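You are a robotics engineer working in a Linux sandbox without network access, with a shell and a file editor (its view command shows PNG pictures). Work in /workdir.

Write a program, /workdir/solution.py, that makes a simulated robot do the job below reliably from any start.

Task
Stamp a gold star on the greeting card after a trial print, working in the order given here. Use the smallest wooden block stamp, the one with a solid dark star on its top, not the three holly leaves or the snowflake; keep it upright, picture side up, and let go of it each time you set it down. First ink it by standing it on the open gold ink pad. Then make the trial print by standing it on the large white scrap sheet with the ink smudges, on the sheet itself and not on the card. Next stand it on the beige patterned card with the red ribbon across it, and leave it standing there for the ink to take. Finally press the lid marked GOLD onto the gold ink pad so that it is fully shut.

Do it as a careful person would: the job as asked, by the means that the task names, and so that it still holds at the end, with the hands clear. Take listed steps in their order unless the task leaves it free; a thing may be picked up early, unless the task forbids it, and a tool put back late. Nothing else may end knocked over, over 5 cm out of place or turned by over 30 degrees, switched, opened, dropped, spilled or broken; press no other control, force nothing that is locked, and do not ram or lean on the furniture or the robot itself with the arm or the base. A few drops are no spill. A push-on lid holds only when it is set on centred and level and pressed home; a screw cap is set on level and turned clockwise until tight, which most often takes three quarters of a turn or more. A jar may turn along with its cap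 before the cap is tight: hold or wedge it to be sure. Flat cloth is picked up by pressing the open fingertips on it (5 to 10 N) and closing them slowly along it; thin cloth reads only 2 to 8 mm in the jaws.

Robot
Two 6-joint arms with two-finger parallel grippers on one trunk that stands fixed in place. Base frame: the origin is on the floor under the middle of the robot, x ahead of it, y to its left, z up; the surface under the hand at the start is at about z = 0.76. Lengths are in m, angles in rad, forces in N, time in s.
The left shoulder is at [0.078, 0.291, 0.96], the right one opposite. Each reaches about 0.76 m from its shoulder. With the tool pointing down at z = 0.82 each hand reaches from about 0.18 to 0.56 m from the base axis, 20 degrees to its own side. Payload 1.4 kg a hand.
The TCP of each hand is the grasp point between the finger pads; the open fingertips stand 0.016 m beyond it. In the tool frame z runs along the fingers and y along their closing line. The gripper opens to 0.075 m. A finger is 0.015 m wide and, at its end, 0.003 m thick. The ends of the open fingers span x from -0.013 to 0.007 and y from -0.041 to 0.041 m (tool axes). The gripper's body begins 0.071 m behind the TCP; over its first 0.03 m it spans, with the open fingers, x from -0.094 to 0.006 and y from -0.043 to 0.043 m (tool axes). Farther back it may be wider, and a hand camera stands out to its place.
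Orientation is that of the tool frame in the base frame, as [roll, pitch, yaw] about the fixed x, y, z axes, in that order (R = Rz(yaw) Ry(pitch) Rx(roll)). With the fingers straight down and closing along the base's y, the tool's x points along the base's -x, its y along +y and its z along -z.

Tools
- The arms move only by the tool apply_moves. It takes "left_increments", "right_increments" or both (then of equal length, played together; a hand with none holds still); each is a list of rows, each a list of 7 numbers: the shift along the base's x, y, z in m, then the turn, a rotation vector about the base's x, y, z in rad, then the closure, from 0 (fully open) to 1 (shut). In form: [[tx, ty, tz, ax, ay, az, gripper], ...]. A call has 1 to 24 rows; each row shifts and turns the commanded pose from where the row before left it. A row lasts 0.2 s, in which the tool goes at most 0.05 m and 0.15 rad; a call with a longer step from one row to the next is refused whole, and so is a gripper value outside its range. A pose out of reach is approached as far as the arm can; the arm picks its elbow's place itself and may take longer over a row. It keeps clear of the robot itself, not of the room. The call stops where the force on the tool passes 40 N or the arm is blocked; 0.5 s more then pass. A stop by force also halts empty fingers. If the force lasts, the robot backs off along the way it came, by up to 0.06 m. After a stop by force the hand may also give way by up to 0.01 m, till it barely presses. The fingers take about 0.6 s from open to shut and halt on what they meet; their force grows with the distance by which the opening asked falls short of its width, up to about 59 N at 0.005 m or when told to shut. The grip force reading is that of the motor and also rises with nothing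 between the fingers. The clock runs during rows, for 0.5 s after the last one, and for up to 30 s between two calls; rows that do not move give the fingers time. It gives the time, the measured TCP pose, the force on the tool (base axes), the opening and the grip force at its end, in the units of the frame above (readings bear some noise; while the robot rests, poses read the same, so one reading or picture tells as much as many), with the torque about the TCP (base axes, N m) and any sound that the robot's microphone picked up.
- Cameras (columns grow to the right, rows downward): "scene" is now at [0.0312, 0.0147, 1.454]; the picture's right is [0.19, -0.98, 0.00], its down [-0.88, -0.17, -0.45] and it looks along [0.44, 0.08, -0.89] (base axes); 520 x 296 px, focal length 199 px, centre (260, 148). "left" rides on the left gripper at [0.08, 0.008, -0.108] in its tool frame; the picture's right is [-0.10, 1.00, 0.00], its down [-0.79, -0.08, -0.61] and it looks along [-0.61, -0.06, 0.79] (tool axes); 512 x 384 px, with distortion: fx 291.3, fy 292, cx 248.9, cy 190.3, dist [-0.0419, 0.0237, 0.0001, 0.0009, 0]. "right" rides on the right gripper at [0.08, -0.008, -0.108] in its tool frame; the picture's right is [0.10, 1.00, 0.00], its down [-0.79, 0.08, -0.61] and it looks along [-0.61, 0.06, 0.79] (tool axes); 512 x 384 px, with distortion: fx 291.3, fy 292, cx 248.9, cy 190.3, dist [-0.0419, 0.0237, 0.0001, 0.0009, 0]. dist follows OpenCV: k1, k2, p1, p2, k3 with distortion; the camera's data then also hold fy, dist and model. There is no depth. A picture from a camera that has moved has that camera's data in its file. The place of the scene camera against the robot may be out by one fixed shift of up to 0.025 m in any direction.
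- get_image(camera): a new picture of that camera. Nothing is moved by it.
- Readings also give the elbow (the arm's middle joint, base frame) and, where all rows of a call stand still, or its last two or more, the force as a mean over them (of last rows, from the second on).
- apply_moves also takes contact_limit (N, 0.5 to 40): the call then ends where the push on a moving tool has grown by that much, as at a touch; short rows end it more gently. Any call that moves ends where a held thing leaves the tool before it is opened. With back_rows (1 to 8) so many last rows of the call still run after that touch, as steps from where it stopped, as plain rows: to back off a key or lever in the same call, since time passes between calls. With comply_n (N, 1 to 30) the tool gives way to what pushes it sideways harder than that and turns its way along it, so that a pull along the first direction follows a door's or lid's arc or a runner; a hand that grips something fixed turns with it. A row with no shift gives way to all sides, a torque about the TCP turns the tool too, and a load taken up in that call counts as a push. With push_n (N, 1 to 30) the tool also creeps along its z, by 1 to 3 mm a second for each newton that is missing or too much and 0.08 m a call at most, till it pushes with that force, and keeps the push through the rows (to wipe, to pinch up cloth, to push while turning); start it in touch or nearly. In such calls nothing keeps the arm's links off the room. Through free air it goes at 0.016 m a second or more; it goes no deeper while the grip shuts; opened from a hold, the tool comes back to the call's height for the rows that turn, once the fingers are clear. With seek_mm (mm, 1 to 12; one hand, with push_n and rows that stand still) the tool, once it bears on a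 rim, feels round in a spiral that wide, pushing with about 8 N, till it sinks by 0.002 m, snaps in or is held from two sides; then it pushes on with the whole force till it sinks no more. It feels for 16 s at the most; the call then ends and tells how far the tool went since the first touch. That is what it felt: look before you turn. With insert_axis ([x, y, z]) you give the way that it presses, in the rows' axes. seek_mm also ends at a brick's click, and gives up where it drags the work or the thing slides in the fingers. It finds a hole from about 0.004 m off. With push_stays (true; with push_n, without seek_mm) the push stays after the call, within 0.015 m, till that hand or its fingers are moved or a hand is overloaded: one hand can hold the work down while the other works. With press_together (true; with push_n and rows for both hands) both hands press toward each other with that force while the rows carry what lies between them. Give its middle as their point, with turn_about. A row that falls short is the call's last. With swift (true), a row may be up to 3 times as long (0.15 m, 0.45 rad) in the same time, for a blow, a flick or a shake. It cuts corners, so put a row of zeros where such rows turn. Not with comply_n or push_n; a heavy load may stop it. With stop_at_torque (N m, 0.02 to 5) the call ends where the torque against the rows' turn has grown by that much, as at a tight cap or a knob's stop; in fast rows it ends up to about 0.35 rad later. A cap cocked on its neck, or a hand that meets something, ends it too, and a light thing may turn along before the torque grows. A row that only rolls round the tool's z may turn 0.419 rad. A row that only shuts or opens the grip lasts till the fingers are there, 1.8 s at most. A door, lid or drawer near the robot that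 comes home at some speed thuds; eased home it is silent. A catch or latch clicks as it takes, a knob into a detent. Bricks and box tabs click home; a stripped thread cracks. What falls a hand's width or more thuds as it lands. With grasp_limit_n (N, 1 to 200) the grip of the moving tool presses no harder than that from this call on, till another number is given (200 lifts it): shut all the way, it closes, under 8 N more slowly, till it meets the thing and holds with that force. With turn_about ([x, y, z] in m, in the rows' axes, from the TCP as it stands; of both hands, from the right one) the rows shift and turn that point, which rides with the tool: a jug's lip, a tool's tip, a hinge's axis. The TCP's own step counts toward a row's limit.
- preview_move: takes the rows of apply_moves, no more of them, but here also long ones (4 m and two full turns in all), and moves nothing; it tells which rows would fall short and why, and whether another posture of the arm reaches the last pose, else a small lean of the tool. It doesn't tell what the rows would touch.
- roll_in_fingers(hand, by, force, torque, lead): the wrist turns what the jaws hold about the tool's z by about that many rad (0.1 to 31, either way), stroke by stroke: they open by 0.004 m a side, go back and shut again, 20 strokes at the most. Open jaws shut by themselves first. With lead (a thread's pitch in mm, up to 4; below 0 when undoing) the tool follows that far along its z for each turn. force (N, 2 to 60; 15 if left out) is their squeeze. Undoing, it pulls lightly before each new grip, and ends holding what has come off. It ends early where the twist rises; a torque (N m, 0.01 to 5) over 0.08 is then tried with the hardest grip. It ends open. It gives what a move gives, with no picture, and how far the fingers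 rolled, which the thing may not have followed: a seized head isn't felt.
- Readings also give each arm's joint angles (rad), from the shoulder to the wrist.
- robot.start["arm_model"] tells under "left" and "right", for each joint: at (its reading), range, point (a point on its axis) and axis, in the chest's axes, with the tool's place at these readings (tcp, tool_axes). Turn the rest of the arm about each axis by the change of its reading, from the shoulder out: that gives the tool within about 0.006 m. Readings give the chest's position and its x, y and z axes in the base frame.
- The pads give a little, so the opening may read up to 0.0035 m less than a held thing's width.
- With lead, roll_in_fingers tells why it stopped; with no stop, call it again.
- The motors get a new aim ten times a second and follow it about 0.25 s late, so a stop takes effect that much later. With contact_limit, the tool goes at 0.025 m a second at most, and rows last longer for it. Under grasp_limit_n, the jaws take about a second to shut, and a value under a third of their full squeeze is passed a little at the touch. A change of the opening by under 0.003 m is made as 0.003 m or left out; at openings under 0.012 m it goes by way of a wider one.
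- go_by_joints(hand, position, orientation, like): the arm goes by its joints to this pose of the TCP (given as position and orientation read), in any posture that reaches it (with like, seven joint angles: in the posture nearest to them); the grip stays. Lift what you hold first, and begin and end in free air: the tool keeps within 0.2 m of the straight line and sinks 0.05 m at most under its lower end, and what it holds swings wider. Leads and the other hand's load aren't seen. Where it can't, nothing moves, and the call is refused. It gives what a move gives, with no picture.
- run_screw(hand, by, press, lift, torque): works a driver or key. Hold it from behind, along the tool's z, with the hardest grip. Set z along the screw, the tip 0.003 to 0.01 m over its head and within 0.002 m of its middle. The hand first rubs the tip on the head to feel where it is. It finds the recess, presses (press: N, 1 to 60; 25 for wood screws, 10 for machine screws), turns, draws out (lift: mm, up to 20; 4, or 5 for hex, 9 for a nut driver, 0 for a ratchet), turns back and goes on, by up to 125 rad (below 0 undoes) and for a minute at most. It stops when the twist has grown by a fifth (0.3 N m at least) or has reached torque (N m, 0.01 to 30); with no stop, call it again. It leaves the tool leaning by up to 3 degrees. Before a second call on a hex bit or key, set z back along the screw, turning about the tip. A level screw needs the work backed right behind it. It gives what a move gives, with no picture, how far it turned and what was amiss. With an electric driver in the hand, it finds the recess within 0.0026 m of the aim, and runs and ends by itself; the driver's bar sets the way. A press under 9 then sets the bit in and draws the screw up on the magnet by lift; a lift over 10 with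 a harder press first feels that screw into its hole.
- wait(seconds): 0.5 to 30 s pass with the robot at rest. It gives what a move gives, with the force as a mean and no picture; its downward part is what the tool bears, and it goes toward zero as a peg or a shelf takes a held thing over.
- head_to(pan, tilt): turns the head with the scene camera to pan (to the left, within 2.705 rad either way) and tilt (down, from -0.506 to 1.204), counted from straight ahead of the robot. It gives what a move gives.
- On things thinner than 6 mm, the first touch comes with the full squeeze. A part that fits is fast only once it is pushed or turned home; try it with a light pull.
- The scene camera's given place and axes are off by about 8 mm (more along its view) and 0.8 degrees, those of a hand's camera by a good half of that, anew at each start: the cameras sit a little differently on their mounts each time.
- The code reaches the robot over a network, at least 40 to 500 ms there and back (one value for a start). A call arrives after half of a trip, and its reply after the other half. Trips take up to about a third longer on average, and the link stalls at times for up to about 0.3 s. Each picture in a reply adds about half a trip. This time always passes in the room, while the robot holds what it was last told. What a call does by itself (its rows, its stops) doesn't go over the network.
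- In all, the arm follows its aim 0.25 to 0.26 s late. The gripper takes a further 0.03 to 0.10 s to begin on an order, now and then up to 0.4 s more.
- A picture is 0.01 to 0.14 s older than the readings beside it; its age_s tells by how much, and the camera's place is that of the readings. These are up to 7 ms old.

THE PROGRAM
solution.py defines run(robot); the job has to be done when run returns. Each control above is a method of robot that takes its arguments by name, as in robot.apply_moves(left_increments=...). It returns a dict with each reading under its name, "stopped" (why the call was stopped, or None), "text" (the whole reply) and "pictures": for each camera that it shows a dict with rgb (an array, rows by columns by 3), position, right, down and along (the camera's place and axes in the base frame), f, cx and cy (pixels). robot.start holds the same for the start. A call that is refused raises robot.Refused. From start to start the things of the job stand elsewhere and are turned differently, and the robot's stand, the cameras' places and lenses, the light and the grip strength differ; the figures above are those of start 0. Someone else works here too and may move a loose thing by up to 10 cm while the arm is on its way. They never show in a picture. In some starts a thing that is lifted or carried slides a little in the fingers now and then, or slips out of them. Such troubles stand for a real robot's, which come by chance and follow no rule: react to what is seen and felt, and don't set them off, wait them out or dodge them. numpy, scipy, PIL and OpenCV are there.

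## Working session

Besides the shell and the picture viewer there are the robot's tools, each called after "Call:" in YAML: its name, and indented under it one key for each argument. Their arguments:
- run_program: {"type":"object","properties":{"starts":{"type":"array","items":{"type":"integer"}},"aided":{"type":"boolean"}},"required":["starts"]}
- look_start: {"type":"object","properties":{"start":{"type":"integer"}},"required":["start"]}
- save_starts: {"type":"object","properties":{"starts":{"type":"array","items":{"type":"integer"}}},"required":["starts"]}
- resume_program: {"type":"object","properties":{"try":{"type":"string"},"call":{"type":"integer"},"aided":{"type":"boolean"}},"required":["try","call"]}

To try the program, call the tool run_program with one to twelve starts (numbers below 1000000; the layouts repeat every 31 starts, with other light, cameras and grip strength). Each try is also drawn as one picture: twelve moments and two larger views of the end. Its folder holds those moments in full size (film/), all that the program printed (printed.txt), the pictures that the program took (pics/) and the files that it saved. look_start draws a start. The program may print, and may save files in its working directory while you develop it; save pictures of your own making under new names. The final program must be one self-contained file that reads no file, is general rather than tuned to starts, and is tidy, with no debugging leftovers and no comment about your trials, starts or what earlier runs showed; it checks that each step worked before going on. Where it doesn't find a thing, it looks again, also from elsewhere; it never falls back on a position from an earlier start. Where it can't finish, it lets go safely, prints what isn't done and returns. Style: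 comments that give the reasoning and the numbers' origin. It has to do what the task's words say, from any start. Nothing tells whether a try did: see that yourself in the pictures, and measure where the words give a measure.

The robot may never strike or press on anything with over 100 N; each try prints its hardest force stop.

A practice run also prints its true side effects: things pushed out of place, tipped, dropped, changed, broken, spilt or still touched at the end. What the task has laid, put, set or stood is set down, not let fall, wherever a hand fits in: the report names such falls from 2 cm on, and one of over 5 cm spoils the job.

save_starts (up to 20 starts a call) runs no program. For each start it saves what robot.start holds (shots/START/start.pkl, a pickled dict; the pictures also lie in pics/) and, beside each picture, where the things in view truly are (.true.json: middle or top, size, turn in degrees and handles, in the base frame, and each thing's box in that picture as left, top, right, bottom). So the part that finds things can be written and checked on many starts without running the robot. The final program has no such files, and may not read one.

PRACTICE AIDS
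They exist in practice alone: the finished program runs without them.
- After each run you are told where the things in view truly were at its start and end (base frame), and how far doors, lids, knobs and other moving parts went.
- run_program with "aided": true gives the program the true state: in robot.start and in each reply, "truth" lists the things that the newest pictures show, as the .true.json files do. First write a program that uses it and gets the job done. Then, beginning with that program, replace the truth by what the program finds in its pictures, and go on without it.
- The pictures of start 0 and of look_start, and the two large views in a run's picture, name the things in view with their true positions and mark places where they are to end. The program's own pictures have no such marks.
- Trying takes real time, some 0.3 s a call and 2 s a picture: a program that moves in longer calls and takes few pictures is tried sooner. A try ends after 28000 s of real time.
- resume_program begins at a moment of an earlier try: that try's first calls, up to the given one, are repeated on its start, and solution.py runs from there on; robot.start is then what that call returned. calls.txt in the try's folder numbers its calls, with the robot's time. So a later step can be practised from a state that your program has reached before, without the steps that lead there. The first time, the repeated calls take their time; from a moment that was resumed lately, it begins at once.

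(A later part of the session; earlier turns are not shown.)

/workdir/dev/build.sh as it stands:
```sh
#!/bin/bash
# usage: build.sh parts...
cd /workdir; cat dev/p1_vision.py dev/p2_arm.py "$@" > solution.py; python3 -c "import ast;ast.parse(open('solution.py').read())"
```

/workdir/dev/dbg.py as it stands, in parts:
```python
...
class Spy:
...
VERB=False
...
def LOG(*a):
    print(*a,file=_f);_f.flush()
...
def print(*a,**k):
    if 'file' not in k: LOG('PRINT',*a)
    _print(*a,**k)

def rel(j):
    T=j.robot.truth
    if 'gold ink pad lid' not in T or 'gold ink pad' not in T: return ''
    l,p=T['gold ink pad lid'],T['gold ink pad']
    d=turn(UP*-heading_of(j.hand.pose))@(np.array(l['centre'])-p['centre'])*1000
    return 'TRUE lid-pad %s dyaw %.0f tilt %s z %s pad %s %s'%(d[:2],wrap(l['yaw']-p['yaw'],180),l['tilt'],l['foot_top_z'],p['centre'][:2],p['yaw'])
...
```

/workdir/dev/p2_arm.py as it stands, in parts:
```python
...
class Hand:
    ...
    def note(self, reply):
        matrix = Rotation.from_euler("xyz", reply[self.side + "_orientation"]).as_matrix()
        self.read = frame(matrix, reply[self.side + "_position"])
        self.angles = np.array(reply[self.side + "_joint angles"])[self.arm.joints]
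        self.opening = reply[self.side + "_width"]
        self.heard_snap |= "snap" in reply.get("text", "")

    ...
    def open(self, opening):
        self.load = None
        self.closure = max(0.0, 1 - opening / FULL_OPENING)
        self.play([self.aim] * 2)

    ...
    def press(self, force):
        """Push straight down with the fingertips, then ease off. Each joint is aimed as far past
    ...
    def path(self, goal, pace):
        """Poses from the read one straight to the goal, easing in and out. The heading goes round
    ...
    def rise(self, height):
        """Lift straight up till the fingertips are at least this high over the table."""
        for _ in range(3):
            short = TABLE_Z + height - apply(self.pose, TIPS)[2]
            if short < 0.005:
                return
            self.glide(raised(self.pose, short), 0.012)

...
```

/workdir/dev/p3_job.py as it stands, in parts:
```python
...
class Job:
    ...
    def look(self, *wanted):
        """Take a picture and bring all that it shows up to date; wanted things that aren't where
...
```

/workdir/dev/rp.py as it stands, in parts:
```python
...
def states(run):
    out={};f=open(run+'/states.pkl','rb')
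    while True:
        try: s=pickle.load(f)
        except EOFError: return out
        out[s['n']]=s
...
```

Call:
run_program:
  starts: [1,2,6,8,15,21]
  aided: true

```text
start 1: the program ran to its end; ended at 270 s after 165 calls; force stops 0; side effects: none; picture: runs/019_start1/film.png
truly, at the start (base frame, m): star stamp middle [0.374, -0.236, 0.772], turned -67.0 degrees; gold ink pad middle [0.496, -0.112, 0.768], turned 23.0 degrees; scrap card sheet middle [0.404, 0.096, 0.76], turned 88.0 degrees; acetate card front middle [0.405, 0.131, 0.761], turned 43.0 degrees; gold ink pad lid middle [0.37, -0.12, 0.766], turned 90.0 degrees; red ink pad lid middle [0.335, -0.37, 0.773], turned 92.0 degrees; red ink pad middle [0.335, -0.37, 0.768], turned 92.0 degrees; brown ink pad lid middle [0.35, -0.465, 0.773], turned 178.0 degrees; navy eraser block middle [0.357, 0.32, 0.77], turned 76.0 degrees; brown ink pad middle [0.35, -0.465, 0.768], turned 178.0 degrees; white foam tape roll middle [0.386, 0.331, 0.782], turned 77.0 degrees; stamping platform lid middle [0.57, -0.34, 0.78], turned to -0.2 degrees (shut 0.0, open 115.0); stamping platform middle [0.57, -0.34, 0.772], turned 90.0 degrees; greeting cling stamp middle [0.575, -0.34, 0.775], turned 90.0 degrees; gold border sticker middle [0.547, 0.134, 0.761], turned 108.0 degrees; grey sanding block middle [0.469, 0.32, 0.78], turned 78.0 degrees
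truly, at the end (base frame, m): star stamp middle [0.404, 0.131, 0.773], turned -29.0 degrees; gold ink pad middle [0.495, -0.113, 0.768], turned 22.0 degrees; scrap card sheet middle [0.403, 0.095, 0.76], turned 88.0 degrees; acetate card front middle [0.405, 0.131, 0.761], turned 43.0 degrees; red ink pad lid middle [0.335, -0.37, 0.773], turned 92.0 degrees; navy eraser block middle [0.357, 0.32, 0.77], turned 76.0 degrees; red ink pad middle [0.335, -0.37, 0.768], turned 92.0 degrees; white foam tape roll middle [0.386, 0.331, 0.782], turned 77.0 degrees; clear plastic tray middle [0.43, 0.337, 0.775], turned 76.0 degrees; brown ink pad lid middle [0.35, -0.465, 0.773], turned 178.0 degrees; brown ink pad middle [0.35, -0.465, 0.768], turned 178.0 degrees; black foam stamping mat middle [0.445, 0.335, 0.77], turned 77.0 degrees; grey sanding block middle [0.469, 0.32, 0.78], turned 78.0 degrees; seal press lever middle [0.398, 0.555, 0.83], turned to 24.0 degrees (shut 24.0, open 0.0); embossing machine crank middle [0.525, -0.506, 0.906], turned to 0.0 degrees (shut 0.0, open 360.0); gold ink pad lid middle [0.495, -0.113, 0.773], turned 23.0 degrees
truly, parts that move: stamping platform lid turns from 0 (shut) to 115 (open) degrees: -0.2 at the start, -0.2 to -0.2 on the way, -0.2 at the end; embossing machine crank turns from 0 (shut) to 360 (open) degrees: 0 at the start, 0 to 0 on the way, 0 at the end; seal press lever turns from 24 (shut) to 0 (open) degrees: 24 at the start, 24 to 24 on the way, 24 at the end
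Done: the stamp stands on the card and the ink pad is shut.

start 2: the program ran to its end; ended at 347 s after 187 calls; force stops 0; side effects: none; picture: runs/019_start2/film.png
truly, at the start (base frame, m): star stamp middle [0.437, -0.154, 0.772], turned -39.0 degrees; gold ink pad middle [0.552, -0.104, 0.768], turned 63.0 degrees; scrap card sheet middle [0.454, 0.146, 0.76], turned 88.0 degrees; acetate card front middle [0.455, 0.181, 0.761], turned 43.0 degrees; gold ink pad lid middle [0.42, -0.07, 0.766], turned 90.0 degrees; red ink pad lid middle [0.385, -0.32, 0.773], turned 92.0 degrees; red ink pad middle [0.385, -0.32, 0.768], turned 92.0 degrees; navy eraser block middle [0.407, 0.37, 0.77], turned 76.0 degrees; white foam tape roll middle [0.436, 0.381, 0.782], turned 77.0 degrees; brown ink pad lid middle [0.4, -0.415, 0.773], turned 178.0 degrees; brown ink pad middle [0.4, -0.415, 0.768], turned 178.0 degrees; gold border sticker middle [0.597, 0.184, 0.761], turned 108.0 degrees; grey sanding block middle [0.519, 0.37, 0.78], turned 78.0 degrees; gem sticker sheet middle [0.615, 0.188, 0.76], turned 108.0 degrees; clear plastic tray middle [0.48, 0.387, 0.775], turned 76.0 degrees; black foam stamping mat middle [0.495, 0.385, 0.77], turned 77.0 degrees
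truly, at the end (base frame, m): star stamp middle [0.456, 0.18, 0.773], turned -21.0 degrees; gold ink pad middle [0.554, -0.105, 0.768], turned 63.0 degrees; scrap card sheet middle [0.453, 0.145, 0.76], turned 88.0 degrees; acetate card front middle [0.454, 0.18, 0.761], turned 43.0 degrees; red ink pad lid middle [0.385, -0.32, 0.773], turned 92.0 degrees; red ink pad middle [0.385, -0.32, 0.768], turned 92.0 degrees; white foam tape roll middle [0.436, 0.381, 0.782], turned 77.0 degrees; brown ink pad lid middle [0.4, -0.415, 0.773], turned 178.0 degrees; brown ink pad middle [0.4, -0.415, 0.768], turned 178.0 degrees; clear plastic tray middle [0.48, 0.387, 0.775], turned 76.0 degrees; black foam stamping mat middle [0.495, 0.385, 0.77], turned 77.0 degrees; grey sanding block middle [0.519, 0.37, 0.78], turned 78.0 degrees; embossing machine crank middle [0.575, -0.456, 0.906], turned to 0.0 degrees (shut 0.0, open 360.0); seal press lever middle [0.448, 0.605, 0.83], turned to 24.0 degrees (shut 24.0, open 0.0); pearl sticker sheet middle [0.6, 0.257, 0.76], turned 80.0 degrees; gold ink pad lid middle [0.553, -0.106, 0.775], turned 63.0 degrees
truly, parts that move: embossing machine crank turns from 0 (shut) to 360 (open) degrees: 0 at the start, 0 to 0 on the way, 0 at the end; seal press lever turns from 24 (shut) to 0 (open) degrees: 24 at the start, 24 to 24 on the way, 24 at the end; stamping platform lid turns from 0 (shut) to 115 (open) degrees: -0.2 at the start, -0.2 to -0.2 on the way, -0.2 at the end
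Done: the stamp stands on the card and the ink pad is shut.

start 6: the program ran to its end; ended at 327 s after 177 calls; force stops 0; side effects: none; picture: runs/019_start6/film.png
truly, at the start (base frame, m): star stamp middle [0.512, -0.169, 0.772], turned -38.0 degrees; gold ink pad middle [0.543, -0.084, 0.768], turned -9.0 degrees; scrap card sheet middle [0.454, 0.146, 0.76], turned 88.0 degrees; acetate card front middle [0.455, 0.181, 0.761], turned 43.0 degrees; brown ink pad lid middle [0.4, -0.415, 0.773], turned 178.0 degrees; gold ink pad lid middle [0.42, -0.07, 0.766], turned 90.0 degrees; brown ink pad middle [0.4, -0.415, 0.768], turned 178.0 degrees; red ink pad lid middle [0.385, -0.32, 0.773], turned 92.0 degrees; red ink pad middle [0.385, -0.32, 0.768], turned 92.0 degrees; embossing machine crank middle [0.575, -0.456, 0.906], turned to 0.0 degrees (shut 0.0, open 360.0); navy eraser block middle [0.407, 0.37, 0.77], turned 76.0 degrees; white foam tape roll middle [0.436, 0.381, 0.782], turned 77.0 degrees; gold border sticker middle [0.597, 0.184, 0.761], turned 108.0 degrees; gem sticker sheet middle [0.615, 0.188, 0.76], turned 108.0 degrees; clear plastic tray middle [0.48, 0.387, 0.775], turned 76.0 degrees; grey sanding block middle [0.519, 0.37, 0.78], turned 78.0 degrees
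truly, at the end (base frame, m): star stamp middle [0.453, 0.18, 0.773], turned -18.0 degrees; gold ink pad middle [0.542, -0.086, 0.768], turned -9.0 degrees; scrap card sheet middle [0.453, 0.145, 0.76], turned 88.0 degrees; acetate card front middle [0.454, 0.181, 0.761], turned 43.0 degrees; red ink pad lid middle [0.385, -0.32, 0.773], turned 92.0 degrees; red ink pad middle [0.385, -0.32, 0.768], turned 92.0 degrees; brown ink pad lid middle [0.4, -0.415, 0.773], turned 178.0 degrees; brown ink pad middle [0.4, -0.415, 0.768], turned 178.0 degrees; white foam tape roll middle [0.436, 0.381, 0.782], turned 77.0 degrees; clear plastic tray middle [0.48, 0.387, 0.775], turned 76.0 degrees; black foam stamping mat middle [0.495, 0.385, 0.77], turned 77.0 degrees; grey sanding block middle [0.519, 0.37, 0.78], turned 78.0 degrees; embossing machine crank middle [0.575, -0.456, 0.906], turned to 0.0 degrees (shut 0.0, open 360.0); seal press lever middle [0.448, 0.605, 0.83], turned to 24.0 degrees (shut 24.0, open 0.0); gold ink pad lid middle [0.542, -0.086, 0.773], turned -9.0 degrees; pearl sticker sheet middle [0.6, 0.257, 0.76], turned 80.0 degrees
truly, parts that move: embossing machine crank turns from 0 (shut) to 360 (open) degrees: 0 at the start, 0 to 0 on the way, 0 at the end; seal press lever turns from 24 (shut) to 0 (open) degrees: 24 at the start, 24 to 24 on the way, 24 at the end; stamping platform lid turns from 0 (shut) to 115 (open) degrees: -0.2 at the start, -0.2 to -0.2 on the way, -0.2 at the end
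Done: the stamp stands on the card and the ink pad is shut.

start 8: the program ran to its end; ended at 383 s after 215 calls; force stops 0; side effects: none; picture: runs/019_start8/film.png
truly, at the start (base frame, m): star stamp middle [0.603, -0.165, 0.772], turned -88.0 degrees; gold ink pad middle [0.52, -0.062, 0.768], turned 93.0 degrees; scrap card sheet middle [0.454, 0.146, 0.76], turned 88.0 degrees; acetate card front middle [0.455, 0.181, 0.761], turned 43.0 degrees; gold ink pad lid middle [0.42, -0.07, 0.766], turned 90.0 degrees; red ink pad lid middle [0.385, -0.32, 0.773], turned 92.0 degrees; red ink pad middle [0.385, -0.32, 0.768], turned 92.0 degrees; navy eraser block middle [0.407, 0.37, 0.77], turned 76.0 degrees; white foam tape roll middle [0.436, 0.381, 0.782], turned 77.0 degrees; clear plastic tray middle [0.48, 0.387, 0.775], turned 76.0 degrees; brown ink pad lid middle [0.4, -0.415, 0.773], turned 178.0 degrees; grey sanding block middle [0.519, 0.37, 0.78], turned 78.0 degrees; gold border sticker middle [0.597, 0.184, 0.761], turned 108.0 degrees; black foam stamping mat middle [0.495, 0.385, 0.77], turned 77.0 degrees; brown ink pad middle [0.4, -0.415, 0.768], turned 178.0 degrees; gem sticker sheet middle [0.615, 0.188, 0.76], turned 108.0 degrees
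truly, at the end (base frame, m): star stamp middle [0.454, 0.18, 0.773], turned -20.0 degrees; gold ink pad middle [0.524, -0.061, 0.768], turned 94.0 degrees; scrap card sheet middle [0.453, 0.145, 0.76], turned 88.0 degrees; acetate card front middle [0.454, 0.181, 0.761], turned 43.0 degrees; red ink pad lid middle [0.385, -0.32, 0.773], turned 92.0 degrees; red ink pad middle [0.385, -0.32, 0.768], turned 92.0 degrees; brown ink pad lid middle [0.4, -0.415, 0.773], turned 178.0 degrees; navy eraser block middle [0.407, 0.37, 0.77], turned 76.0 degrees; brown ink pad middle [0.4, -0.415, 0.768], turned 178.0 degrees; white foam tape roll middle [0.436, 0.381, 0.782], turned 77.0 degrees; clear plastic tray middle [0.48, 0.387, 0.775], turned 76.0 degrees; black foam stamping mat middle [0.495, 0.385, 0.77], turned 77.0 degrees; grey sanding block middle [0.519, 0.37, 0.78], turned 78.0 degrees; embossing machine crank middle [0.575, -0.456, 0.906], turned to 0.0 degrees (shut 0.0, open 360.0); seal press lever middle [0.448, 0.605, 0.83], turned to 24.0 degrees (shut 24.0, open 0.0); gold ink pad lid middle [0.524, -0.061, 0.775], turned 93.0 degrees
truly, parts that move: embossing machine crank turns from 0 (shut) to 360 (open) degrees: 0 at the start, 0 to 0 on the way, 0 at the end; seal press lever turns from 24 (shut) to 0 (open) degrees: 24 at the start, 24 to 24 on the way, 24 at the end; stamping platform lid turns from 0 (shut) to 115 (open) degrees: -0.2 at the start, -0.2 to -0.2 on the way, -0.2 at the end
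Beginning again: the GOLD lid didn't snap home.
Done: the stamp stands on the card and the ink pad is shut.

start 15: the program ran to its end; ended at 415 s after 223 calls; force stops 0; side effects: none; picture: runs/019_start15/film.png
truly, at the start (base frame, m): star stamp middle [0.577, -0.158, 0.772], turned -114.0 degrees; gold ink pad middle [0.557, -0.079, 0.768], turned -3.0 degrees; scrap card sheet middle [0.454, 0.146, 0.76], turned 88.0 degrees; acetate card front middle [0.455, 0.181, 0.761], turned 43.0 degrees; brown ink pad lid middle [0.4, -0.415, 0.773], turned 178.0 degrees; brown ink pad middle [0.4, -0.415, 0.768], turned 178.0 degrees; embossing machine crank middle [0.575, -0.456, 0.906], turned to 0.0 degrees (shut 0.0, open 360.0); red ink pad lid middle [0.385, -0.32, 0.773], turned 92.0 degrees; red ink pad middle [0.385, -0.32, 0.768], turned 92.0 degrees; embossing machine roller middle [0.575, -0.595, 0.824], turned to 0.0 degrees (shut 0.0, open 360.0); embossing machine middle [0.575, -0.595, 0.849], turned 90.0 degrees; navy eraser block middle [0.407, 0.37, 0.77], turned 76.0 degrees; white foam tape roll middle [0.436, 0.381, 0.782], turned 77.0 degrees; gold ink pad lid middle [0.42, -0.07, 0.766], turned 90.0 degrees; clear plastic tray middle [0.48, 0.387, 0.775], turned 76.0 degrees; grey sanding block middle [0.519, 0.37, 0.78], turned 78.0 degrees
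truly, at the end (base frame, m): star stamp middle [0.455, 0.18, 0.773], turned -18.0 degrees; gold ink pad middle [0.57, -0.083, 0.768], turned -1.0 degrees; scrap card sheet middle [0.454, 0.146, 0.76], turned 88.0 degrees; acetate card front middle [0.455, 0.181, 0.761], turned 43.0 degrees; red ink pad lid middle [0.385, -0.32, 0.773], turned 92.0 degrees; red ink pad middle [0.385, -0.32, 0.768], turned 92.0 degrees; brown ink pad lid middle [0.4, -0.415, 0.773], turned 178.0 degrees; white foam tape roll middle [0.436, 0.381, 0.782], turned 77.0 degrees; brown ink pad middle [0.4, -0.415, 0.768], turned 178.0 degrees; clear plastic tray middle [0.48, 0.387, 0.775], turned 76.0 degrees; black foam stamping mat middle [0.495, 0.385, 0.77], turned 77.0 degrees; grey sanding block middle [0.519, 0.37, 0.78], turned 78.0 degrees; embossing machine crank middle [0.575, -0.456, 0.906], turned to 0.0 degrees (shut 0.0, open 360.0); seal press lever middle [0.448, 0.605, 0.83], turned to 24.0 degrees (shut 24.0, open 0.0); pearl sticker sheet middle [0.6, 0.257, 0.76], turned 80.0 degrees; stamping platform lid middle [0.62, -0.29, 0.78], turned to -0.2 degrees (shut 0.0, open 115.0)
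truly, parts that move: embossing machine crank turns from 0 (shut) to 360 (open) degrees: 0 at the start, 0 to 0 on the way, 0 at the end; embossing machine roller turns from 0 (shut) to 360 (open) degrees: 0 at the start, 0 to 0 on the way, 0 at the end; seal press lever turns from 24 (shut) to 0 (open) degrees: 24 at the start, 24 to 24 on the way, 24 at the end; stamping platform lid turns from 0 (shut) to 115 (open) degrees: -0.2 at the start, -0.2 to -0.2 on the way, -0.2 at the end
Beginning again: the GOLD lid doesn't lie square on the pad.
Done: the stamp stands on the card and the ink pad is shut.

start 21: the program ran to its end; ended at 317 s after 186 calls; force stops 0; side effects: none; picture: runs/019_start21/film.png
truly, at the start (base frame, m): star stamp middle [0.401, -0.174, 0.772], turned -95.0 degrees; gold ink pad middle [0.542, -0.063, 0.768], turned 46.0 degrees; scrap card sheet middle [0.454, 0.146, 0.76], turned 88.0 degrees; acetate card front middle [0.455, 0.182, 0.761], turned 43.0 degrees; gold ink pad lid middle [0.42, -0.07, 0.766], turned 90.0 degrees; navy eraser block middle [0.407, 0.37, 0.77], turned 76.0 degrees; white foam tape roll middle [0.436, 0.382, 0.782], turned 77.0 degrees; gold border sticker middle [0.597, 0.184, 0.761], turned 108.0 degrees; red ink pad lid middle [0.385, -0.32, 0.773], turned 92.0 degrees; red ink pad middle [0.385, -0.32, 0.768], turned 92.0 degrees; grey sanding block middle [0.519, 0.37, 0.78], turned 78.0 degrees; clear plastic tray middle [0.479, 0.388, 0.775], turned 76.0 degrees; gem sticker sheet middle [0.615, 0.188, 0.76], turned 108.0 degrees; black foam stamping mat middle [0.494, 0.385, 0.77], turned 77.0 degrees; pearl sticker sheet middle [0.6, 0.258, 0.76], turned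 80.0 degrees; holly stamp middle [0.64, 0.03, 0.772], turned 90.0 degrees
truly, at the end (base frame, m): star stamp middle [0.454, 0.18, 0.773], turned -16.0 degrees; gold ink pad middle [0.541, -0.064, 0.768], turned 46.0 degrees; scrap card sheet middle [0.454, 0.146, 0.76], turned 88.0 degrees; acetate card front middle [0.455, 0.181, 0.761], turned 43.0 degrees; red ink pad lid middle [0.385, -0.32, 0.773], turned 92.0 degrees; red ink pad middle [0.385, -0.32, 0.768], turned 92.0 degrees; white foam tape roll middle [0.436, 0.382, 0.782], turned 77.0 degrees; brown ink pad lid middle [0.4, -0.415, 0.773], turned 178.0 degrees; brown ink pad middle [0.4, -0.415, 0.768], turned 178.0 degrees; clear plastic tray middle [0.479, 0.388, 0.775], turned 76.0 degrees; black foam stamping mat middle [0.494, 0.385, 0.77], turned 77.0 degrees; grey sanding block middle [0.519, 0.37, 0.78], turned 78.0 degrees; embossing machine crank middle [0.575, -0.456, 0.906], turned to 0.0 degrees (shut 0.0, open 360.0); seal press lever middle [0.448, 0.605, 0.83], turned to 24.0 degrees (shut 24.0, open 0.0); pearl sticker sheet middle [0.6, 0.258, 0.76], turned 80.0 degrees; stamping platform lid middle [0.621, -0.29, 0.78], turned to -0.2 degrees (shut 0.0, open 115.0)
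truly, parts that move: stamping platform lid turns from 0 (shut) to 115 (open) degrees: -0.2 at the start, -0.2 to -0.2 on the way, -0.2 at the end; seal press lever turns from 24 (shut) to 0 (open) degrees: 24 at the start, 24 to 24 on the way, 24 at the end; embossing machine crank turns from 0 (shut) to 360 (open) degrees: 0 at the start, 0 to 0 on the way, 0 at the end
Done: the stamp stands on the card and the ink pad is shut.
```

```bash
cd /workdir; for s in 2 8; do echo == $s; grep -A200 -m1 'DONE lay_lid' runs/019_start$s/log.txt | sed -e 's/ sag \[[^]]*\] d[-0-9.]*//' -e 's/ q\[.*//' -e 's/ pad \[.*//'| grep -v 'closed in' | cut -c1-170 | head -64; done
```

```text
== 2
DONE lay_lid
 #150 r tips [555.3 -97.2  19.6] h66 OK Lid [555.2 -97.7 10.6 y65.8 t0.8]
        TRUE lid-pad [0. 0.] dyaw 0 tilt 0 z [0.769, 0.781]
 #152 r tips [559.5 -96.8  11.1] h66 OK Lid [555.8 -97.4 10.3 y65.6 t0.7]
        TRUE lid-pad [0. 0.] dyaw 0 tilt 0 z [0.769, 0.781]
 #154 r tips [555.3 -97.4   7.1] h66 OK Lid [555.7 -96.7 10.2 y65.7 t0.8]
        TRUE lid-pad [0. 0.] dyaw 0 tilt 0 z [0.769, 0.781]
   #155 t=301.9 {'grasp_limit_n': 10} [ 553.2 -103.3  786.4] [-5.2, -1.1, 0.2] 0.0678 []
 #158 r tips [555.1 -96.8  14.2] h66 OK Lid [555.5 -96.5 11.5 y65.7 t0.8]
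        TRUE lid-pad [0. 0.] dyaw 0 tilt 0 z [0.769, 0.781]
 #160 r tips [554.  -97.2  14. ] h66 OK Lid [555.8 -97.0 11.4 y65.7 t0.8]
        TRUE lid-pad [0. 0.] dyaw 0 tilt 0 z [0.769, 0.781]
 #162 r tips [556.4 -97.5  15.8] h66 OK Lid [556.5 -97.8 11.8 y65.6 t0.7]
        TRUE lid-pad [0. 0.] dyaw 0 tilt 0 z [0.769, 0.781]
   #163 t=309.7 {'grasp_limit_n': 10} [ 553.6 -103.1  795.3] [1.5, 0.9, -0.3] 0.0678 []
DONE ease_lid_in
 #167 r tips [ 555.2 -102.1   57.3] h66 OK Lid [555.2 -100.2 11.6 y65.5 t0.8]
        TRUE lid-pad [-1.3  0.5] dyaw 0 tilt 0 z [0.769, 0.781]
   #168 t=318.9 {'grasp_limit_n': 25} [ 554.9 -106.3  841.2] [1.3, -0.2, -0.8] 0.0 []
 #170 r tips [ 557.4 -100.2   67.1] h22 OK Lid [553.9 -99.1 7.0 y65.9 t1.5]
        TRUE lid-pad [-1.3 -0.5] dyaw 0 tilt 0 z [0.769, 0.781]
 #172 r tips [ 550.5 -100.3   23.1] h22 OK Lid [554.5 -96.8 6.7 y66.0 t1.2]
        TRUE lid-pad [-1.3 -0.6] dyaw 0 tilt 0 z [0.769, 0.781]
 #174 r tips [559.4 -95.   40.5] h22 OK Lid [554.0 -97.8 7.9 y66.0 t1.5]
        TRUE lid-pad [-1.3 -0.6] dyaw 0 tilt 0 z [0.769, 0.781]
 #176 r tips [553.1 -98.6  28.5] h22 OK Lid [554.7 -98.3 7.6 y66.1 t1.5]
        TRUE lid-pad [-1.3 -0.6] dyaw 0 tilt 0 z [0.769, 0.781]
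   #177 t=329.8 {} [554.2 -98.6 801.7] [4.2, 1.6, 2.2] 0.0 ['heard: snap']
DONE press_lid
DONE recover
 #182 r tips [390.3 106.9 110. ] h51 OK Card [443.8 199.2 0.0 y45.7 t0.0]
 #183 r tips [390.3 106.9 109.8] h51 OK Stamp [446.8 200.1 1.0 y-18.8 t0.0]
 #184 r tips [390.3 106.9 109.8] h51 OK Card [443.9 199.3 0.0 y45.7 t0.0]
STAMP ON the card True rel [2.6 -1.6 1.0 y-64.5 t0.0]
PRINT Done: the stamp stands on the card and the ink pad is shut.
DONE recover
== 8
DONE lay_lid
 #148 r tips [519.2 -59.5  19.2] h91 OK Lid [518.4 -59.8 8.4 y91.3 t2.5]
        TRUE lid-pad [ 4.  -0.1] dyaw 1 tilt 3 z [0.767, 0.783]
 #150 r tips [518.3 -59.5   5.3] h91 OK Lid [518.2 -58.1 8.1 y91.5 t2.4]
        TRUE lid-pad [ 4.  -0.1] dyaw 1 tilt 3 z [0.767, 0.783]
   #151 t=276.3 {'grasp_limit_n': 10} [518.6 -65.8 780.2] [-1.9, -2.4, 0.7] 0.068 []
 #154 r tips [516.7 -59.   11.3] h91 OK Lid [518.1 -57.9 9.0 y91.5 t2.4]
        TRUE lid-pad [4.  0.9] dyaw 1 tilt 3 z [0.767, 0.783]
 #156 r tips [519.  -57.6  15.8] h91 OK Lid [518.1 -58.3 8.8 y91.4 t2.5]
        TRUE lid-pad [4.  0.9] dyaw 1 tilt 3 z [0.767, 0.783]
   #157 t=282.2 {'grasp_limit_n': 10} [520.7 -63.3 791.6] [2.3, 1.0, -0.7] 0.0676 []
DONE ease_lid_in
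 #161 r tips [518.4 -60.1  56.4] h92 OK Lid [520.7 -59.8 9.1 y91.1 t2.5]
        TRUE lid-pad [ 4.  -0.1] dyaw 1 tilt 3 z [0.767, 0.783]
   #162 t=291.9 {'grasp_limit_n': 25} [519.6 -66.4 836.2] [-1.1, -0.3, -0.9] 0.0 []
 #164 r tips [521.7 -59.6  63.4] h28 OK Lid [521.7 -58.5 6.3 y91.3 t1.8]
        TRUE lid-pad [1.9 3.5] dyaw 1 tilt 3 z [0.767, 0.783]
 #166 r tips [521.9 -58.2  32.3] h27 OK Lid [521.4 -58.1 6.6 y91.1 t1.9]
        TRUE lid-pad [1.8 3.5] dyaw 1 tilt 3 z [0.767, 0.783]
DONE press_lid
PRINT Beginning again: the GOLD lid didn't snap home.
DONE recover
 #176 r tips [520.6 -58.9 108.5] h28 OK Lid [523.5 -58.0 6.7 y91.2 t1.7]
        TRUE lid-pad [1.9 3.5] dyaw 1 tilt 3 z [0.767, 0.783]
PLAN the GOLD lid -> the gold ink pad: right lean 0.52 take 91 set 91 fwd 0.000
 #180 r tips [522.5 -57.2  60. ] h91 OK Lid [520.2 -59.5 8.1 y91.1 t2.5]
        TRUE lid-pad [ 4.  -0.1] dyaw 1 tilt 3 z [0.767, 0.783]
 #182 r tips [520.7 -58.9  35.8] h91 OK Lid [520.9 -60.1 8.3 y91.0 t2.4]
        TRUE lid-pad [ 4.  -0.1] dyaw 1 tilt 3 z [0.767, 0.783]
 #184 r tips [519.7 -59.8   5.7] h91 OK Lid [520.8 -59.9 8.1 y91.0 t2.4]
        TRUE lid-pad [ 4.  -0.1] dyaw 1 tilt 3 z [0.767, 0.783]
 #186 r tips [521.6 -58.8   4.4] h91 OK Lid [521.0 -59.6 8.6 y91.0 t2.3]
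        TRUE lid-pad [ 4.  -0.1] dyaw 1 tilt 3 z [0.767, 0.783]
   #187 t=337.9 {'grasp_limit_n': 10} [521.9 -65.5 779. ] [6.5, 2.1, 2.2] 0.068 []
 #190 r tips [518.7 -59.3   9.4] h91 OK Lid [521.2 -59.1 9.4 y91.0 t2.4]
        TRUE lid-pad [ 5.  -0.1] dyaw 1 tilt 3 z [0.767, 0.783]
 #192 r tips [520.7 -59.2  13.3] h91 OK Lid [521.3 -59.4 9.2 y91.1 t2.5]
        TRUE lid-pad [ 5.  -0.1] dyaw 1 tilt 3 z [0.767, 0.783]
   #193 t=343.8 {'grasp_limit_n': 10} [521.3 -65.9 788.3] [2.6, 1.8, 1.0] 0.0676 []
DONE ease_lid_in
 #197 r tips [521.1 -64.6  57.7] h91 OK Lid [522.2 -63.1 8.7 y90.2 t0.6]
        TRUE lid-pad [0. 0.] dyaw -1 tilt 0 z [0.769, 0.781]
   #198 t=353.3 {'grasp_limit_n': 25} [521.8 -70.6 836.2] [-0.6, -0.4, -0.8] 0.0 []
 #200 r tips [523.7 -63.6  64. ] h27 OK Lid [523.1 -60.9 6.8 y90.4 t0.8]
        TRUE lid-pad [0. 0.] dyaw -1 tilt 0 z [0.769, 0.781]
 #202 r tips [523.7 -62.5  32.4] h27 OK Lid [522.5 -60.6 6.0 y90.4 t0.7]
        TRUE lid-pad [0. 0.] dyaw -1 tilt 0 z [0.769, 0.781]
   #204 t=364.7 {} [519.6 -64.5 794. ] [1.7, -0.6, 16.0] 0.0 ['heard: snap']
DONE press_lid
DONE recover
 #210 r tips [397.3 104.9 115. ] h50 OK Card [454.4 179.2 0.0 y40.8 t0.0]
 #211 r tips [397.3 104.9 115.3] h50 OK Stamp [455.7 179.4 1.0 y-21.7 t0.0]
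 #212 r tips [397.3 104.8 115.4] h50 OK Card [454.6 178.7 0.0 y40.8 t0.0]
STAMP ON the card True rel [1.3 -0.2 1.0 y-62.4 t0.0]
PRINT Done: the stamp stands on the card and the ink pad is shut.
DONE recover
```

```bash
cd /workdir && sed -n 200,215p runs/019_start8/calls.txt | tr '\n' ';'; ls runs/019_start8/film; python3 - <<'E'
import sys;sys.path.insert(0,'dev')
import pickle
for s in (1,2,6,8,15,21):
    f=open(f'runs/019_start{s}/states.pkl','rb')
    while True:
        try: st=pickle.load(f)
        except EOFError: break
    print(s,st['truth']['gold ink pad lid'])
E
grep -H snap runs/019_*/log.txt | cut -c1-140
```

```text
200 358.0 s get_image;201 359.7 s apply_moves;202 359.8 s get_image;203 361.7 s apply_moves;204 364.7 s apply_moves;205 367.4 s apply_moves;206 369.0 s apply_moves;207 370.2 s apply_moves;208 371.4 s apply_moves;209 374.6 s apply_moves;210 374.8 s get_image;211 375.2 s get_image;212 375.6 s get_image;213 380.4 s apply_moves;214 381.8 s apply_moves;215 383.1 s apply_moves;00_0s.png
01_29s.png
02_53s.png
03_71s.png
04_89s.png
05_113s.png
06_137s.png
07_181s.png
08_225s.png
09_265s.png
10_331s.png
11_383s.png
1 {'name': 'gold ink pad lid', 'centre': [0.495, -0.113, 0.773], 'size': [0.096, 0.068, 0.012], 'yaw': 23.0, 'tilt': 0, 'foot_top_z': [0.767, 0.779]}
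2 {'name': 'gold ink pad lid', 'centre': [0.553, -0.106, 0.775], 'size': [0.096, 0.068, 0.012], 'yaw': 63.0, 'tilt': 0, 'foot_top_z': [0.769, 0.781]}
6 {'name': 'gold ink pad lid', 'centre': [0.542, -0.086, 0.773], 'size': [0.096, 0.068, 0.012], 'yaw': -9.0, 'tilt': 0, 'foot_top_z': [0.767, 0.779]}
8 {'name': 'gold ink pad lid', 'centre': [0.524, -0.061, 0.775], 'size': [0.096, 0.068, 0.012], 'yaw': 93.0, 'tilt': 0, 'foot_top_z': [0.769, 0.781]}
15 {'name': 'gold ink pad lid', 'centre': [0.57, -0.083, 0.775], 'size': [0.096, 0.068, 0.012], 'yaw': -2.0, 'tilt': 0, 'foot_top_z': [0.769, 0.781]}
21 {'name': 'gold ink pad lid', 'centre': [0.541, -0.064, 0.773], 'size': [0.096, 0.068, 0.012], 'yaw': 46.0, 'tilt': 0, 'foot_top_z': [0.767, 0.779]}
runs/019_start1/log.txt:   #154 t=252.5 {} [ 495.  -112.   793.5] [-3.9, -2.4, 14.7] 0.0 ['heard: snap']
runs/019_start15/log.txt:   #195 t=372.7 {} [565.9 -72.8 791.2] [-4.0, -1.6, 0.2] 0.0752 ['heard: snap']
runs/019_start2/log.txt:   #177 t=329.8 {} [554.2 -98.6 801.7] [4.2, 1.6, 2.2] 0.0 ['heard: snap']
runs/019_start21/log.txt:   #175 t=298.4 {} [537.2 -57.9 796.5] [-3.3, -1.8, 13.4] 0.0 ['heard: snap']
runs/019_start6/log.txt:   #166 t=307.2 {} [540.8 -90.  791.9] [-0.4, 0.1, 14.7] 0.0 ['heard: snap']
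runs/019_start8/log.txt:PRINT Beginning again: the GOLD lid didn't snap home.
runs/019_start8/log.txt:   #204 t=364.7 {} [519.6 -64.5 794. ] [1.7, -0.6, 16.0] 0.0 ['heard: snap']
```

View /workdir/runs/019_start8/film.png

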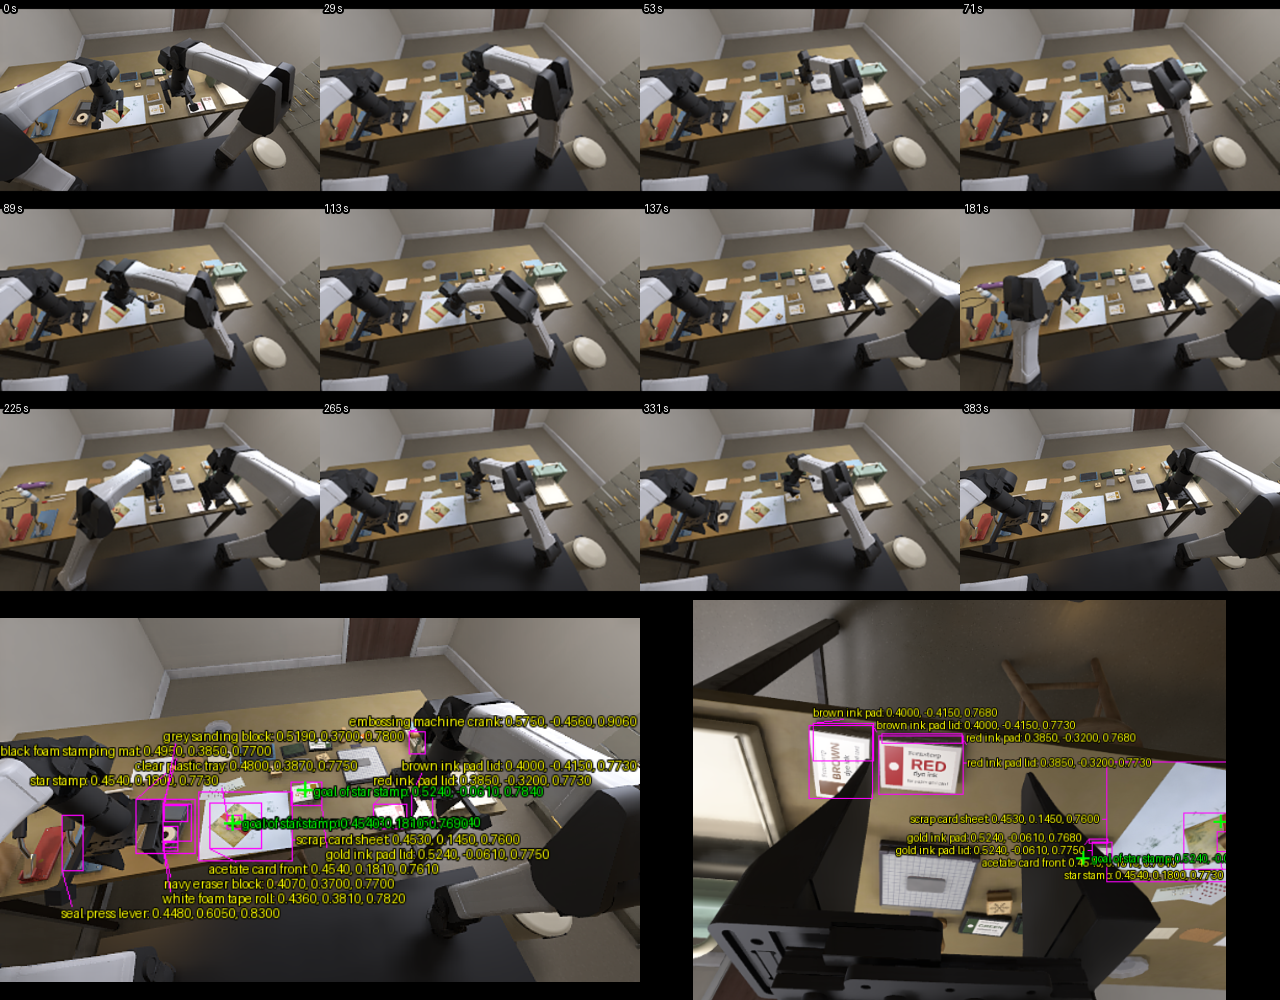

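```bash
cd /workdir && grep -A14 -B14 snap runs/019_start15/log.txt | sed -e 's/ sag \[[^]]*\] d[-0-9.]*//' -e 's/ q\[.*//' -e 's/ pad \[.*//'| grep -v 'closed in' | cut -c1-170; cat > dev/res.py <<'E'

# ======== dev: rebuild a Job when resuming
import types
def resumed(robot,rundir,call):
    S={};f=open('/workdir/'+rundir+'/states.pkl','rb')
    while True:
        try: s=pickle.load(f);S[s['n']]=s
        except EOFError: break
    st=S[max(n for n in S if n<=call)]
    now=robot.start;spy=Spy(robot);spy.start=pickle.load(open('/workdir/'+rundir+'/start.pkl','rb'));spy.n=call
    j=Job(spy)
    for h in j.hands:
        o=[S[n] for n in S if n<=call and S[n]['side']==h.side]
        if o:
            for k in ('sag','drop','mount','gauged'): setattr(h,k,o[-1][k])
        h.note(now);h.aim=h.read;h.parked=h.side!=st['side'];h.closure=max(0,1-h.opening/0.075) if h.opening>0.001 else 1.0
    h=j.hand=getattr(j,st['side'])
    for k,v in st['after'].items(): getattr(j,k).pose=v
    j.on_table=[getattr(j,k) for k in st['on_table']]
    return j
E
cat > dev/x2.py <<'E'
def run(robot):
    global VERB
    j=resumed(robot,'runs/019_start8',205);h=j.hand;lid=j.lid;VERB=True
    def tr(tag):
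        j.look(lid);LOG(tag,rel(j))
    tr('after16')
    for f in (16,22,28,35):
        try: h.press(f)
        except Trouble as t: LOG('T',t)
        tr('after%d'%f)
    h.rise(0.05);tr('up')
E
dev/build.sh dev/p3_job.py dev/dbg.py dev/res.py dev/x2.py
```

```text
 #182 r tips [564.9 -67.4  12.7] h-5 OK Lid [564.1 -68.8 13.1 y-5.3 t0.8]
        TRUE lid-pad [-1.3  2.9] dyaw 0 tilt 2 z [0.769, 0.783]
 #184 r tips [565.2 -67.7  12.5] h-5 OK Lid [564.4 -69.0 13.0 y-5.2 t0.8]
        TRUE lid-pad [-1.2  1.9] dyaw 0 tilt 2 z [0.769, 0.783]
   #185 t=361.1 {'grasp_limit_n': 10} [560.  -68.4 792.1] [-2.5, 0.1, 5.2] 0.0676 []
 #188 r tips [562.4 -70.7  13.5] h-5 OK Lid [567.2 -72.2 12.9 y-5.7 t1.6]
        TRUE lid-pad [0. 0.] dyaw 0 tilt 0 z [0.769, 0.781]
 #190 r tips [565.  -75.5  14.8] h-6 OK Lid [567.5 -72.8 12.9 y-5.7 t1.5]
        TRUE lid-pad [0. 0.] dyaw 0 tilt 0 z [0.769, 0.781]
 #192 r tips [569.1 -72.   17.8] h-6 OK Lid [566.9 -71.2 13.2 y-5.6 t1.5]
        TRUE lid-pad [0. 0.] dyaw 0 tilt 0 z [0.769, 0.781]
   #193 t=369.9 {'grasp_limit_n': 10} [563.1 -71.2 797.7] [1.5, 1.3, 2.3] 0.0676 []
   #195 t=372.7 {} [565.9 -72.8 791.2] [-4.0, -1.6, 0.2] 0.0752 ['heard: snap']
DONE ease_lid_in
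 #199 r tips [560.6 -81.2  48.4] h-6 OK Lid [571.9 -74.3 13.4 y-5.4 t1.4]
        TRUE lid-pad [0. 0.] dyaw -1 tilt 0 z [0.769, 0.781]
   #200 t=383.1 {'grasp_limit_n': 25} [556.6 -79.  832.6] [4.8, 3.7, -1.0] 0.0 []
 #202 r tips [572.4 -75.5  59.4] h24 OK Lid [571.3 -73.8 10.2 y-5.3 t0.5]
        TRUE lid-pad [0. 0.] dyaw -1 tilt 0 z [0.769, 0.781]
 #204 r tips [570.5 -75.3  28.6] h24 OK Lid [570.5 -73.2 10.4 y-5.3 t0.5]
        TRUE lid-pad [0. 0.] dyaw -1 tilt 0 z [0.769, 0.781]
 #206 r tips [570.7 -73.5  26.4] h24 OK Lid [570.0 -71.5 11.4 y-5.1 t0.7]
        TRUE lid-pad [0. 0.] dyaw -1 tilt 0 z [0.769, 0.781]
 #208 r tips [569.3 -72.3  28.7] h24 OK Lid [569.7 -71.5 12.2 y-5.2 t0.6]
        TRUE lid-pad [0. 0.] dyaw -1 tilt 0 z [0.769, 0.781]
 #210 r tips [569.1 -72.5  30.1] h24 OK Lid [569.8 -71.7 11.8 y-5.2 t0.5]
```

Call:
resume_program:
  try: "runs/019_start8"
  call: 205
  aided: true

```text
start 8: the program ran to its end; ended at 398 s after 16 calls; force stops 0; side effects: none; picture: runs/020_start8/film.png
truly, at the start (base frame, m): star stamp middle [0.603, -0.165, 0.772], turned -88.0 degrees; gold ink pad middle [0.52, -0.062, 0.768], turned 93.0 degrees; scrap card sheet middle [0.454, 0.146, 0.76], turned 88.0 degrees; acetate card front middle [0.455, 0.181, 0.761], turned 43.0 degrees; gold ink pad lid middle [0.42, -0.07, 0.766], turned 90.0 degrees; red ink pad lid middle [0.385, -0.32, 0.773], turned 92.0 degrees; red ink pad middle [0.385, -0.32, 0.768], turned 92.0 degrees; navy eraser block middle [0.407, 0.37, 0.77], turned 76.0 degrees; white foam tape roll middle [0.436, 0.381, 0.782], turned 77.0 degrees; clear plastic tray middle [0.48, 0.387, 0.775], turned 76.0 degrees; brown ink pad lid middle [0.4, -0.415,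 0.773], turned 178.0 degrees; grey sanding block middle [0.519, 0.37, 0.78], turned 78.0 degrees; gold border sticker middle [0.597, 0.184, 0.761], turned 108.0 degrees; black foam stamping mat middle [0.495, 0.385, 0.77], turned 77.0 degrees; brown ink pad middle [0.4, -0.415, 0.768], turned 178.0 degrees; gem sticker sheet middle [0.615, 0.188, 0.76], turned 108.0 degrees
truly, at the end (base frame, m): star stamp middle [0.454, 0.18, 0.773], turned -20.0 degrees; gold ink pad middle [0.525, -0.061, 0.768], turned 94.0 degrees; scrap card sheet middle [0.453, 0.145, 0.76], turned 88.0 degrees; acetate card front middle [0.454, 0.181, 0.761], turned 43.0 degrees; gold ink pad lid middle [0.524, -0.061, 0.775], turned 93.0 degrees; square stamp block middle [0.66, -0.065, 0.766], turned 81.0 degrees; holly stamp middle [0.64, 0.03, 0.772], turned 90.0 degrees; snowflake stamp middle [0.665, -0.15, 0.772], turned 102.0 degrees; green ink pad middle [0.745, -0.045, 0.768], turned 96.0 degrees; stamping platform lid middle [0.62, -0.29, 0.78], turned to -0.2 degrees (shut 0.0, open 115.0); stamping platform middle [0.62, -0.29, 0.772], turned 90.0 degrees; greeting cling stamp middle [0.625, -0.29, 0.775], turned 90.0 degrees; green ink pad lid middle [0.76, -0.155, 0.766], turned 86.0 degrees; navy eraser block middle [0.407, 0.37, 0.77], turned 76.0 degrees; gold border sticker middle [0.597, 0.184, 0.761], turned 108.0 degrees; white foam tape roll middle [0.436, 0.381, 0.782], turned 77.0 degrees
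truly, parts that move: embossing machine crank turns from 0 (shut) to 360 (open) degrees: 0 at the start, 0 to 0 on the way, 0 at the end; seal press lever turns from 24 (shut) to 0 (open) degrees: 24 at the start, 24 to 24 on the way, 24 at the end; stamping platform lid turns from 0 (shut) to 115 (open) degrees: -0.2 at the start, -0.2 to -0.2 on the way, -0.2 at the end
```

```bash
cd /workdir && cut -c1-190 runs/020_start8/log.txt | grep -v '^    *TRUE'; grep -n -i -B3 -A6 snap runs/015*/log.txt runs/015*/printed.txt 2>/dev/null | cut -c1-200 | head -50
```

```text
 #206 r tips [523.5 -62.4  22.1] h27 sag [-1.8 -0.7] d0.1 OK Lid [523.1 -61.1 7.0 y90.3 t0.7] q[0.97, 0.83, 0.77, 0.67] 
after16 TRUE lid-pad [0. 0.] dyaw -1 tilt 0 z [0.769, 0.781] pad [0.524, -0.061] 94.0
   #207 t=370.8 {} [520.5 -64.4 794.1] [-1.5, -0.6, 14.6] 0.0 []
   #208 t=373.5 {} [521.9 -63.4 798.2] [10.5, 5.1, 1.3] 0.0 []
 #209 r tips [523.7 -62.6  22.1] h27 sag [-1.8 -0.7] d0.1 OK Lid [523.2 -61.4 7.3 y90.2 t0.8] q[0.97, 0.83, 0.76, 0.67] 
after16 TRUE lid-pad [0. 0.] dyaw -1 tilt 0 z [0.769, 0.781] pad [0.524, -0.061] 94.0
   #210 t=377.5 {} [519.6 -64.9 792.7] [1.3, 0.5, 20.6] 0.0 []
   #211 t=380.7 {} [521.5 -63.9 797.7] [3.9, 1.6, 0.3] 0.0 []
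 #212 r tips [523.3 -63.1  21.6] h27 sag [-1.8 -0.7] d0.1 OK Lid [523.3 -61.7 6.8 y90.2 t0.7] q[0.96, 0.83, 0.77, 0.67] 
after22 TRUE lid-pad [0. 0.] dyaw -1 tilt 0 z [0.769, 0.781] pad [0.524, -0.061] 94.0
   #213 t=385.2 {} [518.2 -67.  789.7] [-2.5, -1.5, 26.4] 0.0 []
   #214 t=389.1 {} [521.7 -64.2 798.1] [10.5, 6.0, 1.3] 0.0 []
 #215 r tips [523.5 -63.5  22. ] h27 sag [-1.8 -0.7] d0.1 OK Lid [523.5 -62.0 7.2 y90.1 t0.8] q[0.96, 0.83, 0.76, 0.67] 
after28 TRUE lid-pad [0. 0.] dyaw -1 tilt 0 z [0.769, 0.781] pad [0.524, -0.061] 94.0
   #216 t=394.0 {} [521.2 -65.3 796.6] [-3.5, -1.1, 3.4] 0.0 ['stops so far: 1', 'stopped in row 20 (right hand): the arm was blocked (hand on something outside); the commanded pose is now t
T the right arm fell short: stopped in row 20 (right hand): the arm was blocked (hand on something outside); the commanded pose is now the measured one
 #217 r tips [522.9 -64.6  20.5] h27 sag [-1.8 -0.7] d0.1 OK Lid [523.8 -62.8 5.7 y90.2 t0.7] q[0.98, 0.83, 0.77, 0.67] 
after35 TRUE lid-pad [-0.9  0.5] dyaw -1 tilt 0 z [0.769, 0.781] pad [0.525, -0.061] 94.0
   #218 t=395.8 {} [515.  -68.8 813.7] [-6.9, -2.9, -1.3] 0.0 ['stops so far: 1']
   #219 t=397.0 {} [510.9 -70.4 818.6] [-3.4, -1.5, -0.9] 0.0 ['stops so far: 1']
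   #220 t=398.1 {} [508.9 -71.3 822. ] [-6.1, -1.8, 0.1] 0.0 ['stops so far: 1']
 #221 r tips [509.7 -71.1  45.8] h27 sag [-1.8 -0.7] d0.1 OK Lid [524.8 -62.5 6.2 y90.1 t1.6] q[0.96, 0.83, 0.77, 0.67] 
up TRUE lid-pad [-0.9  0.5] dyaw -1 tilt 0 z [0.769, 0.781] pad [0.525, -0.061] 94.0
runs/015_start3/log.txt-47-   #62 t=91.2 {} [422.2 -68.8 796. ] [5.0, 4.6, 2.4] 0.0 []
runs/015_start3/log.txt-48- #63 r tips [422.3 -70.9  21.7] h86 sag [-1.2 -0.6] d-1.7 OK Lid [421.5 -72.5 8.6 y84.7 t0.9] q[1.0, 0.7, 0.78, 0.68] 
runs/015_start3/log.txt-49-pressed 8 TRUE lid-pad [0. 0.] dyaw 0 tilt 0 z [0.768, 0.781] pad [0.425, -0.071, 0.768] 88.0
runs/015_start3/log.txt:50:   #64 t=94.5 {} [420.9 -68.  792.4] [-2.5, -1.8, 15.5] 0.0 ['heard: snap']
runs/015_start3/log.txt-51-   #65 t=96.8 {} [422.4 -69.2 794.5] [1.7, 2.0, 3.9] 0.0 []
runs/015_start3/log.txt-52- #66 r tips [422.4 -71.3  20.2] h86 sag [-1.2 -0.6] d-1.7 OK Lid [421.7 -72.9 7.1 y84.7 t0.7] q[1.0, 0.7, 0.77, 0.67] 
runs/015_start3/log.txt-53-pressed 14 TRUE lid-pad [0. 0.] dyaw 0 tilt 0 z [0.767, 0.779] pad [0.425, -0.071, 0.768] 88.0
runs/015_start3/log.txt-54-   #67 t=100.7 {} [420.7 -67.8 791.5] [0.4, 0.9, 21.3] 0.0 []
runs/015_start3/log.txt-55-   #68 t=103.6 {} [421.9 -69.2 794.6] [-1.0, 0.1, 3.0] 0.0 []
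runs/015_start3/log.txt-56- #69 r tips [422.  -71.3  20.3] h86 sag [-1.2 -0.6] d-1.7 OK Lid [421.2 -72.9 7.1 y84.7 t0.8] q[1.0, 0.7, 0.78, 0.68] 
```

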